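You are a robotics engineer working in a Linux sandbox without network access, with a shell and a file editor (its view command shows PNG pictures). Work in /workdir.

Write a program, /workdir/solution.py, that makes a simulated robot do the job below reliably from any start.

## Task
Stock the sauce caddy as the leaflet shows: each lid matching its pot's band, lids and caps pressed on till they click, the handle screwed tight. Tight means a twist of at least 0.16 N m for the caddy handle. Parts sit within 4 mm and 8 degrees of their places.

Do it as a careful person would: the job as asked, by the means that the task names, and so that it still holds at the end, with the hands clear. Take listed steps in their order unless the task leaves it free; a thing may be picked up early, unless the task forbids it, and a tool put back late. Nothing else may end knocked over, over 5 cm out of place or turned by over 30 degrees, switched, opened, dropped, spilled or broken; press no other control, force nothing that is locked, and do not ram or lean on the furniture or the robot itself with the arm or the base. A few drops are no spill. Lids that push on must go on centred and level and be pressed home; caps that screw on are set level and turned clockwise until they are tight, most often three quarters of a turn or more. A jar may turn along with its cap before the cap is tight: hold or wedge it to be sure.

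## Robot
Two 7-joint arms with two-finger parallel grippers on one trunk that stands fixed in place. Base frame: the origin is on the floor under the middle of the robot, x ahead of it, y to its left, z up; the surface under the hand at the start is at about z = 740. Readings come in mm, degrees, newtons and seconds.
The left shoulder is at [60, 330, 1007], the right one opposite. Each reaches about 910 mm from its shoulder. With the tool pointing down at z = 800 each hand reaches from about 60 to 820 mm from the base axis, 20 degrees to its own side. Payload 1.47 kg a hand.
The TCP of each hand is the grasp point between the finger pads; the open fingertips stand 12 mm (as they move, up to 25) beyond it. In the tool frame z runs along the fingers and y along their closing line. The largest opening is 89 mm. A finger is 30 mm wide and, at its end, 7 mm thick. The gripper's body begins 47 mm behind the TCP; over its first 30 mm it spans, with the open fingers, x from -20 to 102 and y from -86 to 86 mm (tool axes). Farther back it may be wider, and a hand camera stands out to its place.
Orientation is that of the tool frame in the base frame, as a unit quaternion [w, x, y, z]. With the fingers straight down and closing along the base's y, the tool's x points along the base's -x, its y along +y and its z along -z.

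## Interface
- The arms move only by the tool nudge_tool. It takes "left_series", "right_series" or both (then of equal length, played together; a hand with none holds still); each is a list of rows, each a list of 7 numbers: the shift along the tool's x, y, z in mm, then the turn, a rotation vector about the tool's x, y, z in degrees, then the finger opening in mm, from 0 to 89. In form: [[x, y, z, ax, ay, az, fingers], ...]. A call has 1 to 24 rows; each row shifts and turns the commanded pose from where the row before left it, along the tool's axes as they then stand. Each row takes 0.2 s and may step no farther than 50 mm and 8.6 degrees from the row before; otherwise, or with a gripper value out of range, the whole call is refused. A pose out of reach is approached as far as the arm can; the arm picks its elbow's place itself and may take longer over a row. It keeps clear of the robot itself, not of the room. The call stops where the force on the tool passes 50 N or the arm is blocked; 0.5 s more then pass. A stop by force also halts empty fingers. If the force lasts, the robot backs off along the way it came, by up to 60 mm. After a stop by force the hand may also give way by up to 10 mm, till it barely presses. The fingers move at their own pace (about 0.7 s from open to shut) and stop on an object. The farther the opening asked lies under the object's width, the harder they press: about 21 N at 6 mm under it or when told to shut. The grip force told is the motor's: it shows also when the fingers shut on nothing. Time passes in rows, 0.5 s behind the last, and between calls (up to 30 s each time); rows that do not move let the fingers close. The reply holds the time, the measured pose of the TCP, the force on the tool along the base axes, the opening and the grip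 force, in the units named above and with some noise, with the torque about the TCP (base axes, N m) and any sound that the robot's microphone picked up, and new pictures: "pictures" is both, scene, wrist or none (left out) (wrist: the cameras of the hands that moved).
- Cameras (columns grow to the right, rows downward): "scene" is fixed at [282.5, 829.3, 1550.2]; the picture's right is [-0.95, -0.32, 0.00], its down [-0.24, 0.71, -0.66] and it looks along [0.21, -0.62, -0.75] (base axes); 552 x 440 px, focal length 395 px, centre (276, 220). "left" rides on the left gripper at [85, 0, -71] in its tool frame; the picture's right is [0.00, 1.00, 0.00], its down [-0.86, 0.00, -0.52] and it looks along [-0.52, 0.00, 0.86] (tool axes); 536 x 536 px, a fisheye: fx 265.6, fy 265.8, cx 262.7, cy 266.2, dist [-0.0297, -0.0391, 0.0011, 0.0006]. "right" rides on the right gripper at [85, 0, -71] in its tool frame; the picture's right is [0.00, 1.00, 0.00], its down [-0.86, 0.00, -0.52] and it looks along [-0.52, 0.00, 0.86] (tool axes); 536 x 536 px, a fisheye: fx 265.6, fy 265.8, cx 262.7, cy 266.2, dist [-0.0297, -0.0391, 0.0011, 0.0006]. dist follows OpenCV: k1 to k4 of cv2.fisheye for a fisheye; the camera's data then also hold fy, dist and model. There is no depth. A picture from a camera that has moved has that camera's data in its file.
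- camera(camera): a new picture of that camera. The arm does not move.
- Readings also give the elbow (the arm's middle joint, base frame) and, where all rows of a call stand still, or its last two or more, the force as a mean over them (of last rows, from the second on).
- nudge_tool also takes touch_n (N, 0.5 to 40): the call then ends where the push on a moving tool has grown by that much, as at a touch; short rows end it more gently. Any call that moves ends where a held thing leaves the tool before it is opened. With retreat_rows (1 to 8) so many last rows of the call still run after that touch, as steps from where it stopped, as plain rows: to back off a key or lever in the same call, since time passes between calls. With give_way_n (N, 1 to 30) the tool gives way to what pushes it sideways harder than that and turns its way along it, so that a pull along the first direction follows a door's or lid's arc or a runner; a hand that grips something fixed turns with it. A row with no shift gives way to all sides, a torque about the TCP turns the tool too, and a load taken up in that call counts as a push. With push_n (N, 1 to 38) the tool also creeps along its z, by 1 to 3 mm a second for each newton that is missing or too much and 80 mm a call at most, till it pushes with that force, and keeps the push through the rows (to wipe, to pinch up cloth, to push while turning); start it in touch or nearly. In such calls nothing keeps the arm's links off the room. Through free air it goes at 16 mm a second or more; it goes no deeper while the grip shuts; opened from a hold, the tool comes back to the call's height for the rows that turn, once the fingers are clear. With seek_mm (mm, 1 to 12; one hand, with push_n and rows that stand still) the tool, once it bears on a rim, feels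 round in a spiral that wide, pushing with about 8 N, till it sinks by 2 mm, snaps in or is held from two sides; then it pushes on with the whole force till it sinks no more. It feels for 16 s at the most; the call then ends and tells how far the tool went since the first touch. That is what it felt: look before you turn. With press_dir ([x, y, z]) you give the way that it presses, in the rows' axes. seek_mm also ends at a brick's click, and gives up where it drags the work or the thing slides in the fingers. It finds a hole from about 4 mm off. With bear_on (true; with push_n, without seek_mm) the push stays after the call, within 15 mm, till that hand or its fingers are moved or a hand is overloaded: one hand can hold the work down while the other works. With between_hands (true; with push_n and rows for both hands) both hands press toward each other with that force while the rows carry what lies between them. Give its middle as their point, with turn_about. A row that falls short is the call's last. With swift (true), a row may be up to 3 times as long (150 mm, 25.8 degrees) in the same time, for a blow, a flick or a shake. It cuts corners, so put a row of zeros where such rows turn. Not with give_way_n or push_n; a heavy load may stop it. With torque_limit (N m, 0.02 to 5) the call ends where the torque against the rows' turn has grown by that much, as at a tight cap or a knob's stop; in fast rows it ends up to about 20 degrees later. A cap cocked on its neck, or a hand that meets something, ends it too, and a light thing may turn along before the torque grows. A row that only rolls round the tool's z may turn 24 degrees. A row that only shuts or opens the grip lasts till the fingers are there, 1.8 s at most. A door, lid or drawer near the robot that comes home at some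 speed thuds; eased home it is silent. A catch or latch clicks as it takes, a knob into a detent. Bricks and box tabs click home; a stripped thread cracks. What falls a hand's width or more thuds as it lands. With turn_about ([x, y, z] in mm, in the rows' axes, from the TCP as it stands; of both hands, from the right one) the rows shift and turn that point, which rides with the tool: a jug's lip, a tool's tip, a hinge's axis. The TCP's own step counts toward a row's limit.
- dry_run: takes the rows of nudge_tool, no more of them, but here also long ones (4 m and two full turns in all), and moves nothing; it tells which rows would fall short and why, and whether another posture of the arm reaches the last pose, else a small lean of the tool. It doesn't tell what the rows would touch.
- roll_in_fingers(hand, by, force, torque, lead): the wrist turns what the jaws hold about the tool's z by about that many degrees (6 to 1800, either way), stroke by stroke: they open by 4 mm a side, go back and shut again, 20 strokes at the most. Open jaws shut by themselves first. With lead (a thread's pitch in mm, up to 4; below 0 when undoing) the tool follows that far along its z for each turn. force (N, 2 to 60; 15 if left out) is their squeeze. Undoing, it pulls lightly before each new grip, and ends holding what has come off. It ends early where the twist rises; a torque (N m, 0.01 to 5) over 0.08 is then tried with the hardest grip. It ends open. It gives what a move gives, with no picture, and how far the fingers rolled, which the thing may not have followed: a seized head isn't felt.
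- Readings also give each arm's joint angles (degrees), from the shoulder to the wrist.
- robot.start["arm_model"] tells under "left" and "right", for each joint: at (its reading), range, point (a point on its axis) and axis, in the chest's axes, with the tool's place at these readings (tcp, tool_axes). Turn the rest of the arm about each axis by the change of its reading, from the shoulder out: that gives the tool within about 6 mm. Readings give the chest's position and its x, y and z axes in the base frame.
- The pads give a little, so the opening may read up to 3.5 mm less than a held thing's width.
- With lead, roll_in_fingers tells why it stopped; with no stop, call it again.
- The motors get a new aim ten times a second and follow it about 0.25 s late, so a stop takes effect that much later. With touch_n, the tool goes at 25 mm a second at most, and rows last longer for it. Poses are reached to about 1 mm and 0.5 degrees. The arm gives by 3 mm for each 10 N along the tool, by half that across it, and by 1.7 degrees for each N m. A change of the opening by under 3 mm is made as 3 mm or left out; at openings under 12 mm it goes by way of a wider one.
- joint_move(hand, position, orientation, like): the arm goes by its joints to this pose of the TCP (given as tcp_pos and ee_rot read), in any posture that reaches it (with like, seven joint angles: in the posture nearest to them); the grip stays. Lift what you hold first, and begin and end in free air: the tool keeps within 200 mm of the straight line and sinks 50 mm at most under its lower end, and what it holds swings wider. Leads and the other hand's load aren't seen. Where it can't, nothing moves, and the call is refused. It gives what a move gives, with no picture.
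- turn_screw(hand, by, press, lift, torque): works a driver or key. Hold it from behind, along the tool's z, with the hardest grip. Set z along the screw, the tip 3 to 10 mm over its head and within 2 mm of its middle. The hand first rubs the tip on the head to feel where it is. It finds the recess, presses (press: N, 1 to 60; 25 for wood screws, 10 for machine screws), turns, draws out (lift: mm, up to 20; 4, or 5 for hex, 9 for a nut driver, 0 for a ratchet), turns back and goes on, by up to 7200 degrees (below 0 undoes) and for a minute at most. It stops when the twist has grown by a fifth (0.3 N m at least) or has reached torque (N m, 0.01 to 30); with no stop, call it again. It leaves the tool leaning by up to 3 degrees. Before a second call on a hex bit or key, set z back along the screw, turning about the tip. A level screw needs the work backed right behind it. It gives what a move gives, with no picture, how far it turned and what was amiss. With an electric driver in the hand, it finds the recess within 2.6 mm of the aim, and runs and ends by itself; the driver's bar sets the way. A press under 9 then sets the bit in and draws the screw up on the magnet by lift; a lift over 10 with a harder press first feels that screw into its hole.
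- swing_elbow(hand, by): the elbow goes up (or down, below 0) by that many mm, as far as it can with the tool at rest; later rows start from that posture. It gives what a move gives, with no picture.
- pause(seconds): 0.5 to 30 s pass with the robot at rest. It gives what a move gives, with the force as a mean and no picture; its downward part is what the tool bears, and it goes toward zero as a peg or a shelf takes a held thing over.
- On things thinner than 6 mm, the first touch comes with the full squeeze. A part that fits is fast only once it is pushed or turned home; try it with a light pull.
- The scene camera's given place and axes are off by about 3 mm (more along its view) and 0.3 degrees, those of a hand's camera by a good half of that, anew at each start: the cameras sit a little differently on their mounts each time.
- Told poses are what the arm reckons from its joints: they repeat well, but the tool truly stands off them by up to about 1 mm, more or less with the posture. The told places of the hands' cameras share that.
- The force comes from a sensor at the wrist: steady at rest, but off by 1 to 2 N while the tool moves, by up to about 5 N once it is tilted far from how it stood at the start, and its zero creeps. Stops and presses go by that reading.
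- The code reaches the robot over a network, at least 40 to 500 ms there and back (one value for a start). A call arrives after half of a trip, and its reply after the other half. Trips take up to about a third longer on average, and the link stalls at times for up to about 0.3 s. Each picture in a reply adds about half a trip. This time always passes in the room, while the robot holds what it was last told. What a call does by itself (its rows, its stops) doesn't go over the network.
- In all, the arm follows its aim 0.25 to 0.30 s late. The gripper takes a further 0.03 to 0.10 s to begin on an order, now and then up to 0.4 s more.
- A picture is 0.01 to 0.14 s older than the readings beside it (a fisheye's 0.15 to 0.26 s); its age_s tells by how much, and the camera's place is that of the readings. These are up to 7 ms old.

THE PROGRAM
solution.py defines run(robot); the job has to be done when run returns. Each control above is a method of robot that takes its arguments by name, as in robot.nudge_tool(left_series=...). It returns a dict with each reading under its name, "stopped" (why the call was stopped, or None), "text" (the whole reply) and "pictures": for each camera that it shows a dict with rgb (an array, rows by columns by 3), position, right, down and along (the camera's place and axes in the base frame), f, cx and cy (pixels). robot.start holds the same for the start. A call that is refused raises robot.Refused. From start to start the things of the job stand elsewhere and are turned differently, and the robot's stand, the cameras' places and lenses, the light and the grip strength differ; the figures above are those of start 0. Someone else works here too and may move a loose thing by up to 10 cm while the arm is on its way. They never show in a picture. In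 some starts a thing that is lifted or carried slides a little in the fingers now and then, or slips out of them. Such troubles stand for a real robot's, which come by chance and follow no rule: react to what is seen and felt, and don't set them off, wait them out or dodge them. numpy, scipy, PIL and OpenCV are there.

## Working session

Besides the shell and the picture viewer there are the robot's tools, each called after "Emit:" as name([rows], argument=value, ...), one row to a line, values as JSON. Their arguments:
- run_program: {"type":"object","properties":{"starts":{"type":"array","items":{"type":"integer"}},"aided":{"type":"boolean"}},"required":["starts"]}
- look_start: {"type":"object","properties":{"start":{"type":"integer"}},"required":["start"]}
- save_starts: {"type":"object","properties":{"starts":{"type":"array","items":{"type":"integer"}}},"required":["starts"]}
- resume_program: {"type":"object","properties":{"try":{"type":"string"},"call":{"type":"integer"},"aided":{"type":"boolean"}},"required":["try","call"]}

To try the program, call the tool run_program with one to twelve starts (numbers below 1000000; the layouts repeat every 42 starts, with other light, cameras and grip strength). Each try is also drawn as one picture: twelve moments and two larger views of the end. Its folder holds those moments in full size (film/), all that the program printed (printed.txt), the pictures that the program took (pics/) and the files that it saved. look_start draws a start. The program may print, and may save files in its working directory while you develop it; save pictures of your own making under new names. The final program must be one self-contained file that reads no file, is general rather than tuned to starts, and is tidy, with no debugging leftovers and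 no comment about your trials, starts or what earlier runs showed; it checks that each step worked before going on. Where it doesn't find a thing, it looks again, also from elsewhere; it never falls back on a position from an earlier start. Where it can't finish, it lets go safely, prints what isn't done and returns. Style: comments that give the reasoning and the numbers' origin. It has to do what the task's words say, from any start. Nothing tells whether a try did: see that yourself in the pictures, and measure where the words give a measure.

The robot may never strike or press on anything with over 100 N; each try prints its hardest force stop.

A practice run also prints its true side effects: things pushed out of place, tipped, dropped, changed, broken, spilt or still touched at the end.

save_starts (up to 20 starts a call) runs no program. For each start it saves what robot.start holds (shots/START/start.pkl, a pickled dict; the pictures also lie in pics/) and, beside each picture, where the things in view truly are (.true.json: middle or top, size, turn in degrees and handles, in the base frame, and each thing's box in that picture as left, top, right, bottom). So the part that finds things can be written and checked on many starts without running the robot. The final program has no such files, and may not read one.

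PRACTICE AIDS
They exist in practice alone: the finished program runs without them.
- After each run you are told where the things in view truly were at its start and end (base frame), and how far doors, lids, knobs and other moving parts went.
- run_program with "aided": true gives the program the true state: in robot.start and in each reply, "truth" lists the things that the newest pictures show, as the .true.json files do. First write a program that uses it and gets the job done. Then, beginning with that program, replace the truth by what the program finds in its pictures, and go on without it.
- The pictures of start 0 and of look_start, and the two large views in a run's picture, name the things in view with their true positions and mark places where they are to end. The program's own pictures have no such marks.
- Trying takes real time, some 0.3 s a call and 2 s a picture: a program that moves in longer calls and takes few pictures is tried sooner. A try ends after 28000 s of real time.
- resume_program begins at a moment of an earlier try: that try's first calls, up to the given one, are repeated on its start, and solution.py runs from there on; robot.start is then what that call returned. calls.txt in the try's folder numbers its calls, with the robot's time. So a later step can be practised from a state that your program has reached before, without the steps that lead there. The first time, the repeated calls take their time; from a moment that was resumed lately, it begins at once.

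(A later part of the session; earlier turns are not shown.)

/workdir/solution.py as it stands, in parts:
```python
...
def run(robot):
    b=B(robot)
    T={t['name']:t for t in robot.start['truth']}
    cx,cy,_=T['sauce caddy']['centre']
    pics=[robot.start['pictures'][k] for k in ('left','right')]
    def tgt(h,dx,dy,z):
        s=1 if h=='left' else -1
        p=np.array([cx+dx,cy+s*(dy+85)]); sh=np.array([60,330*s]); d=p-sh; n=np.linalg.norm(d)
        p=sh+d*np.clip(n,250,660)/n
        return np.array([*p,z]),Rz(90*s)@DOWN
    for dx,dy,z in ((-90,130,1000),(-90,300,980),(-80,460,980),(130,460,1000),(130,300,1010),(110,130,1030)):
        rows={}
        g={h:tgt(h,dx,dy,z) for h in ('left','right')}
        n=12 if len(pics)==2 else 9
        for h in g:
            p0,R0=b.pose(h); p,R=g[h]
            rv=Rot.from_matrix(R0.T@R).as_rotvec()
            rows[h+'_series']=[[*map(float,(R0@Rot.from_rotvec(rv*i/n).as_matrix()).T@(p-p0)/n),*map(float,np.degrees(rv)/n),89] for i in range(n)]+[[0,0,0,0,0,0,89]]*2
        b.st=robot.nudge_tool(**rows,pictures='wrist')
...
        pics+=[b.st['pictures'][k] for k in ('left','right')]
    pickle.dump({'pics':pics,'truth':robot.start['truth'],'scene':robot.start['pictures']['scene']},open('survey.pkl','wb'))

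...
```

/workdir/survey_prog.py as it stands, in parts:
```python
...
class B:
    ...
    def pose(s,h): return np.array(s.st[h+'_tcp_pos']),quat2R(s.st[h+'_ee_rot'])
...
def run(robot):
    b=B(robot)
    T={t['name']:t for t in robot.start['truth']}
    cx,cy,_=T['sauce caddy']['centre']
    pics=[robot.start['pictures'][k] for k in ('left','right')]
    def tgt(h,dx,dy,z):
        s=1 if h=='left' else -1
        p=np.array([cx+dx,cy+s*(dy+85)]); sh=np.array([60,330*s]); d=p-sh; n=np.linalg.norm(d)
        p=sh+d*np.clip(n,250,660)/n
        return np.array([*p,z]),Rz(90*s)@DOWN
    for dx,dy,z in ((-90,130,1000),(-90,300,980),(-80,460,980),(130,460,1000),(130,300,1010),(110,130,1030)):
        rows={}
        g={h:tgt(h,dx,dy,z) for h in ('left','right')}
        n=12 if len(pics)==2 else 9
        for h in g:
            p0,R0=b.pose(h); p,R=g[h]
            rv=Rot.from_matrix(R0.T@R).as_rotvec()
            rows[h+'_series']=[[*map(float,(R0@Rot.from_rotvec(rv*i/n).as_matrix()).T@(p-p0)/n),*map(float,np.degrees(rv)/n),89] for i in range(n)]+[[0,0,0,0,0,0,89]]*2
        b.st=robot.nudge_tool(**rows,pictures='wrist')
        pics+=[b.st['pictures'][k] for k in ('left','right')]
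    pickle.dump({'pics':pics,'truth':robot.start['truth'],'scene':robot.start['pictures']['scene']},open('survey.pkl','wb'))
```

View /workdir/v/b.png

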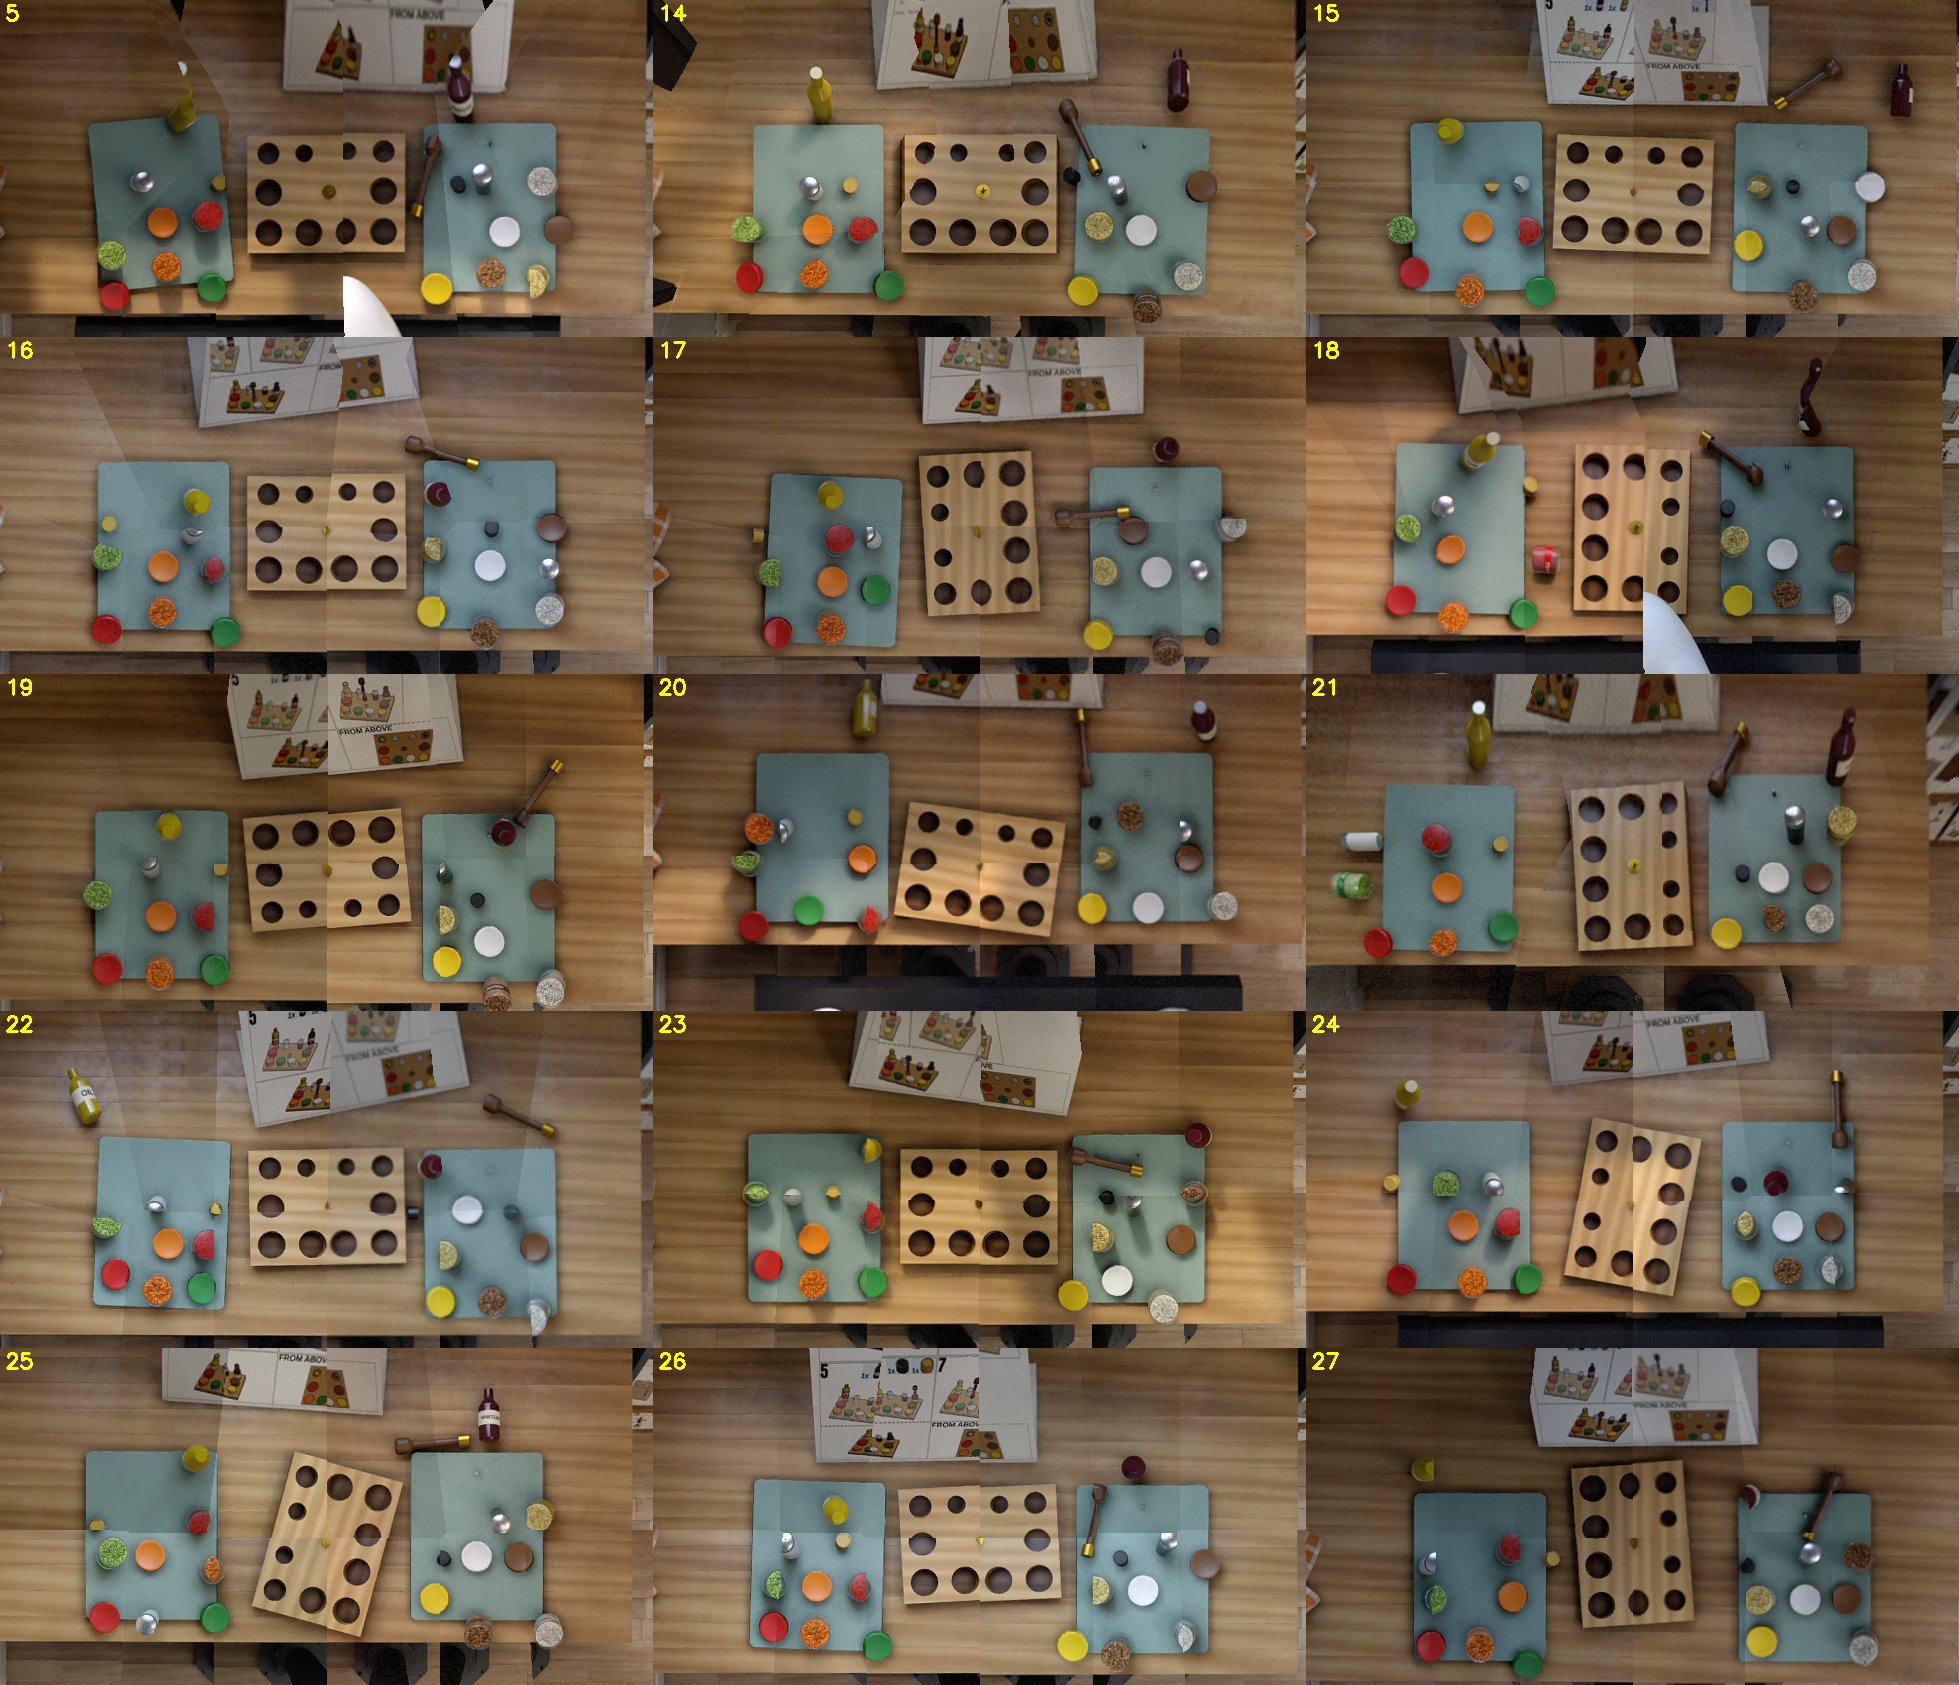

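View /workdir/v/a.png

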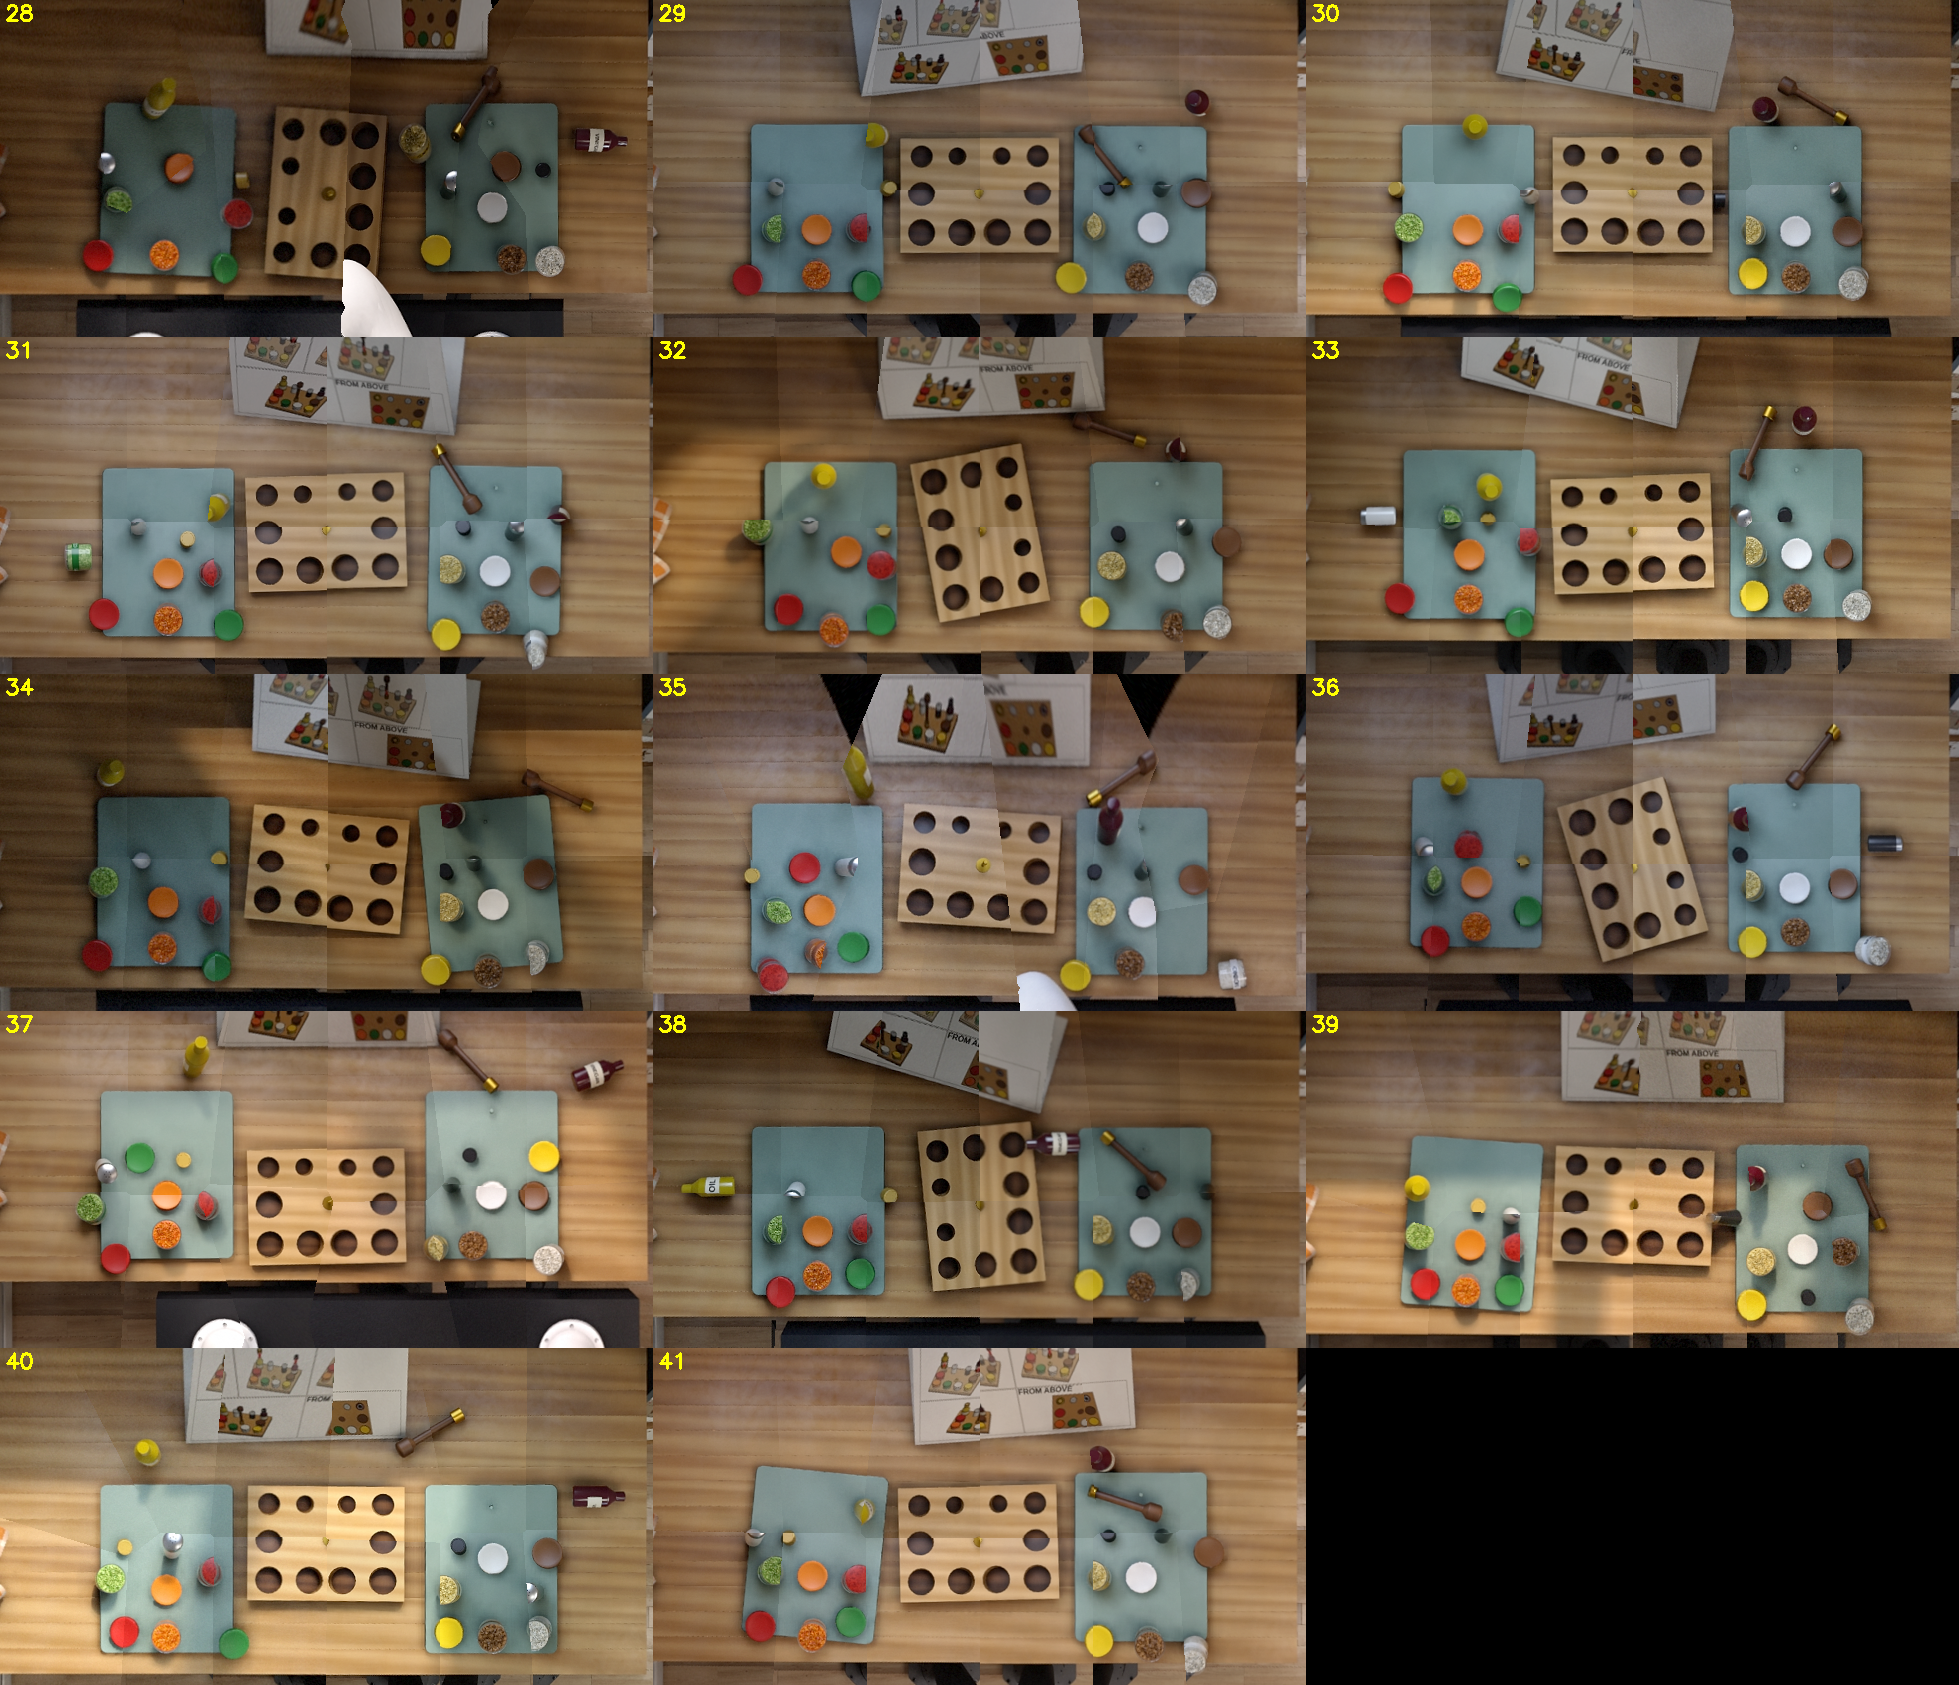

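```bash
cd /workdir
python3 - <<'E'
s=open('survey_prog.py').read()
s=s.replace("        pics+=[b.st","        print(b.st['time_s'],b.st['stopped'],[(np.round(b.pose(h)[0]-g[h][0]).tolist(),b.st[h+'_joint angles']) for h in g])\n        pics+=[b.st")
s+='''
    print(robot.start['left_joint angles'],robot.start['right_joint angles'])
    r=robot.dry_run(left_series=[[0,0,-20,0,0,0,89],[0,900,0,0,0,0,89]]); print({k:v for k,v in r.items() if k!='truth'})
    r=robot.dry_run(left_series=[[0,0,-20,0,0,0,89]]); print({k:v for k,v in r.items() if k!='truth'})
    for h,y,q in (('right',-400,[0,.7071,.7071,0]),('left',400,[0,-.7071,.7071,0])):
        r=robot.joint_move(hand=h,position=[420,y,1000],orientation=q,like=[0,-10,0,120,0,70,-90]); print(r['time_s'],r['stopped'],r[h+'_joint angles'],r[h+'_tcp_pos'],r[h+'_ee_rot'],r[h+'_elbow'])
'''
open('solution.py','w').write(s)
E
```

```text
(no output)
```

Emit:
run_program(starts=[14], aided=true)

```text
start 14: the program ran to its end; ended at 17 s after 10 calls; force stops 0; side effects: none; picture: runs/013_start14/film.png
truly, at the start (base frame, mm): sauce caddy middle [528.0, 30.0, 760.0], turned -90.0 degrees; carrot pot middle [385.0, 340.0, 773.0], turned -90.0 degrees; celery pot middle [463.0, 458.0, 773.0], turned 114.0 degrees; onion pot middle [383.0, -356.0, 773.0], turned -91.0 degrees; garlic pot middle [465.0, -198.0, 773.0], turned -91.0 degrees; tomato pot middle [463.0, 260.0, 773.0], turned -90.0 degrees; walnut pot middle [327.0, -289.0, 769.0], turned 5.0 degrees; oil cruet middle [689.0, 332.0, 787.0], turned 124.0 degrees; vinegar cruet middle [742.0, -343.0, 760.0], turned 91.0 degrees; small salt shaker middle [534.0, 347.0, 783.0], turned -103.0 degrees; small pepper shaker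 middle [526.0, -237.0, 783.0], turned -97.0 degrees; orange pot lid middle [463.0, 340.0, 756.0], turned -90.0 degrees; green pot lid middle [357.0, 205.0, 752.0], turned 127.0 degrees; white pot lid middle [463.0, -278.0, 756.0], turned -91.0 degrees; yellow pot lid middle [350.0, -168.0, 754.0], turned -59.0 degrees; red pot lid middle [373.0, 469.0, 755.0], turned -175.0 degrees
truly, at the end (base frame, mm): sauce caddy middle [528.0, 30.0, 760.0], turned -90.0 degrees; carrot pot middle [385.0, 340.0, 773.0], turned -90.0 degrees; celery pot middle [463.0, 458.0, 773.0], turned 114.0 degrees; onion pot middle [383.0, -356.0, 773.0], turned -91.0 degrees; garlic pot middle [465.0, -198.0, 773.0], turned -91.0 degrees; tomato pot middle [463.0, 260.0, 773.0], turned -90.0 degrees; walnut pot middle [327.0, -289.0, 769.0], turned 5.0 degrees; oil cruet middle [689.0, 332.0, 787.0], turned 124.0 degrees; vinegar cruet middle [742.0, -343.0, 760.0], turned 91.0 degrees; small salt shaker middle [534.0, 347.0, 783.0], turned -103.0 degrees; small pepper shaker middle [526.0, -237.0, 783.0], turned -97.0 degrees; orange pot lid middle [463.0, 340.0, 756.0], turned -90.0 degrees; green pot lid middle [357.0, 205.0, 752.0], turned 127.0 degrees; white pot lid middle [463.0, -278.0, 756.0], turned -91.0 degrees; yellow pot lid middle [350.0, -168.0, 754.0], turned -59.0 degrees; red pot lid middle [373.0, 469.0, 755.0], turned -175.0 degrees
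2.8 None [([7.0, -62.0, -1.0], [20.1, -12.2, 0.8, 124.5, 0.2, 67.6, -106.8]), ([19.0, -82.0, 14.0], [-127.7, -108.1, 30.9, 114.4, 83.4, 150.6, 175.4])]
4.6 None [([5.0, -206.0, 17.0], [18.4, -14.0, -0.7, 126.6, -0.3, 67.4, -105.8]), ([19.0, 84.0, 32.0], [-132.2, -110.6, 27.2, 114.7, 85.9, 154.7, 175.3])]
6.2 None [([-3.0, -203.0, 10.0], [7.9, -17.1, -12.9, 130.3, -3.8, 66.4, -111.4]), ([6.0, 162.0, 21.0], [-144.0, -113.2, 26.9, 117.4, 86.0, 155.5, 175.3])]
7.2 None [([-189.0, -180.0, -10.0], [6.9, -11.7, -14.8, 125.1, -3.1, 66.3, -112.7]), ([-204.0, 163.0, 1.0], [-143.9, -113.2, 26.8, 117.4, 86.0, 155.5, 175.4])]
8.2 None [([-168.0, -18.0, -18.0], [7.0, -7.8, -15.0, 120.9, -2.1, 66.5, -111.9]), ([-204.0, 3.0, -9.0], [-143.9, -113.2, 26.8, 117.4, 86.0, 155.5, 175.4])]
9.2 None [([-131.0, 135.0, -34.0], [7.9, -5.0, -13.8, 117.4, -1.3, 67.4, -108.3]), ([-184.0, -167.0, -29.0], [-143.9, -113.2, 26.9, 117.4, 86.0, 155.5, 175.4])]
[27.4, -3.4, 3.3, 115.7, 0.2, 67.7, -149.7] [-60.1, -15.9, 47.8, 117.2, 12.2, 74.0, 163.2]
{'stopped': None, 'text': "left hand would fall short: row 2 (row 2: the arm would meet the robot's body; short by 133.0 mm and 0.0 degrees; another posture of the arm reaches the last pose)", 'left hand would fall short': "row 2 (row 2: the arm would meet the robot's body; short by 133.0 mm and 0.0 degrees; another posture of the arm reaches the last pose)", 'pictures': {}}
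{'stopped': None, 'text': 'every row is in reach', 'every row is in reach': '', 'pictures': {}}
15.8 None [-4.1, -21.3, -6.1, 132.4, -2.2, 68.8, -99.2] [419.9, -399.9, 1000.0] [-0.001, 0.706, 0.708, 0.001] [2.1, -330.9, 1299.0]
16.9 None [-3.2, -21.2, -6.8, 132.4, -2.6, 68.7, -98.5] [420.0, 400.0, 999.9] [0.0, 0.708, -0.706, 0.0] [1.9, 332.9, 1299.1]
```

```bash
cd /workdir && cat lib0.py geo.py mont.py tab.py && ls
```

```text
import numpy as np, pickle, cv2
from scipy.spatial.transform import Rotation as Rot
def quat2R(q): return Rot.from_quat([q[1],q[2],q[3],q[0]]).as_matrix()
def Rz(a): return Rot.from_euler('z',a,degrees=True).as_matrix()
def Ry(a): return Rot.from_euler('y',a,degrees=True).as_matrix()
def Rx(a): return Rot.from_euler('x',a,degrees=True).as_matrix()
DOWN=np.diag([-1.,1,-1])
class B:
    def __init__(s,robot): s.r=robot; s.st=robot.start; s.w={'left':89,'right':89}; s.n=0
    def pose(s,h): return np.array(s.st[h+'_tcp_pos']),quat2R(s.st[h+'_ee_rot'])
    def move(s,h,p,R,w=None,step=45,**k):
        if w is not None: s.w[h]=w
        p0,R0=s.pose(h); p=np.array(p,float)
        rv=Rot.from_matrix(R0.T@R).as_rotvec()
        n=int(max(1,np.ceil(np.linalg.norm(p-p0)/step),np.ceil(np.degrees(np.linalg.norm(rv))/8)))
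        rows=[]
        for i in range(n):
            Ri=R0@Rot.from_rotvec(rv*i/n).as_matrix()
            rows.append([*map(float,Ri.T@(p-p0)/n),*map(float,np.degrees(rv)/n),s.w[h]])
        for i in range(0,n,24):
            s.st=s.r.nudge_tool(**{h+'_series':rows[i:i+24]},**k)
            if s.st['stopped']: print('STOP',s.st['stopped']); break
        return s.st
    def pic(s,c,name):
        r=s.r.camera(camera=c)
        pickle.dump({'pic':r['pictures'][c],'truth':r.get('truth')},open(name+'.pkl','wb'))
        return r
import numpy as np, cv2, pickle
def project(c,P):
    P=np.asarray(P,float); d=(P-c['position'])@np.array([c['right'],c['down'],c['along']]).T
    if c.get('model')=='fisheye':
        r=np.hypot(d[...,0],d[...,1])+1e-9; t=np.arctan2(r,d[...,2]); k=c['dist']; t=np.minimum(t,1.25); t2=t*t
        s=t*(1+t2*(k[0]+t2*(k[1]+t2*(k[2]+t2*k[3]))))/r
        return np.stack([c['cx']+c['f']*s*d[...,0],c['cy']+c['fy']*s*d[...,1]],-1)
    return np.stack([c['cx']+c['f']*d[...,0]/d[...,2],c['cy']+c['f']*d[...,1]/d[...,2]],-1)
def ray(c,uv):
    uv=np.asarray(uv,float)
    x=(uv[...,0]-c['cx'])/c['f']; y=(uv[...,1]-c['cy'])/c.get('fy',c['f'])
    if c.get('model')=='fisheye':
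        rd=np.hypot(x,y)+1e-9; t=rd.copy(); k=c['dist']
        for _ in range(20):
            t2=t*t; t=rd/(1+t2*(k[0]+t2*(k[1]+t2*(k[2]+t2*k[3]))))
        d=np.stack([np.sin(t)*x/rd,np.sin(t)*y/rd,np.cos(t)],-1)
    else:
        d=np.stack([x,y,np.ones_like(x)],-1); d/=np.linalg.norm(d,axis=-1,keepdims=True)
    return d@np.array([c['right'],c['down'],c['along']])
def onplane(c,uv,z):
    d=ray(c,uv); return c['position']+d*((z-c['position'][2])/d[...,2])[...,None]
def tri(obs):
    A=np.zeros((3,3));b=np.zeros(3)
    for c,uv in obs:
        d=ray(c,uv); M=np.eye(3)-np.outer(d,d); A+=M; b+=M@c['position']
    return np.linalg.solve(A,b)
def warp(c,P):
    uv=project(c,P).astype(np.float32); return cv2.remap(c['rgb'],uv[...,0],uv[...,1],cv2.INTER_CUBIC)
def ortho(c,z,x0,x1,y0,y1,s):
    X,Y=np.meshgrid(np.arange(x1,x0,-s),np.arange(y1,y0,-s),indexing='ij')
    return warp(c,np.stack([X,Y,np.full(X.shape,z)],-1))
def L(f): return pickle.load(open(f,'rb'))['pic']
def mosaic(pics,z,x0,x1,y0,y1,s):
    X,Y=np.meshgrid(np.arange(x1,x0,-s),np.arange(y1,y0,-s),indexing='ij')
    P=np.stack([X,Y,np.full(X.shape,z)],-1)
    best=np.full(X.shape,1e9);out=np.zeros(X.shape+(3,),np.uint8)
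    for c in pics:
        uv=project(c,P); d=np.hypot(X-c['position'][0],Y-c['position'][1])
        d[(uv[...,1]>300)&(abs(uv[...,0]-263)>85)|(uv[...,1]>405)|(np.hypot(uv[...,0]-263,uv[...,1]-266)>258)]+=1500
        m=d<best; out[m]=warp(c,P)[m]; best[m]=d[m]
    return out
import sys,pickle
from PIL import Image
def load(f):
    if f.endswith('.pkl'): return Image.fromarray(pickle.load(open(f,'rb'))['pic']['rgb'])
    return Image.open(f).convert('RGB')
def mont(fs,out,cols=3,scale=1):
    ims=[load(f) if isinstance(f,str) else Image.fromarray(f) for f in fs]
    ims=[i.resize((int(i.width*scale),int(i.height*scale)),Image.LANCZOS) for i in ims]
    w=max(i.width for i in ims);h=max(i.height for i in ims)
    W=Image.new('RGB',(w*min(cols,len(ims)),h*((len(ims)+cols-1)//cols)))
    for k,i in enumerate(ims): W.paste(i,(w*(k%cols),h*(k//cols)))
    W.save(out)
if __name__=='__main__':
    mont(sys.argv[4:],sys.argv[1],int(sys.argv[2]),float(sys.argv[3]))
import json,glob,sys
def truth(s):
    d={}
    for c in ('scene','left','right'):
        for t in json.load(open(f'shots/{s}/pics/000_{c}.true.json'))['things']:
            d[t['name']]=t
    return d
if __name__=='__main__':
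  for s in sys.argv[1:]:
    print('---',s)
    for n,t in truth(s).items():
        print(' ',n,t['centre'],t['size'],t['yaw'],t['tilt'],{k:v for k,v in t.items() if k not in('name','centre','size','yaw','tilt','box','foot_top_z')})
geo.py
lib0.py
mont.py
ov.py
pics
runs
shots
solution.py
start0
survey_prog.py
sv
tab.py
tab2.py
v
```

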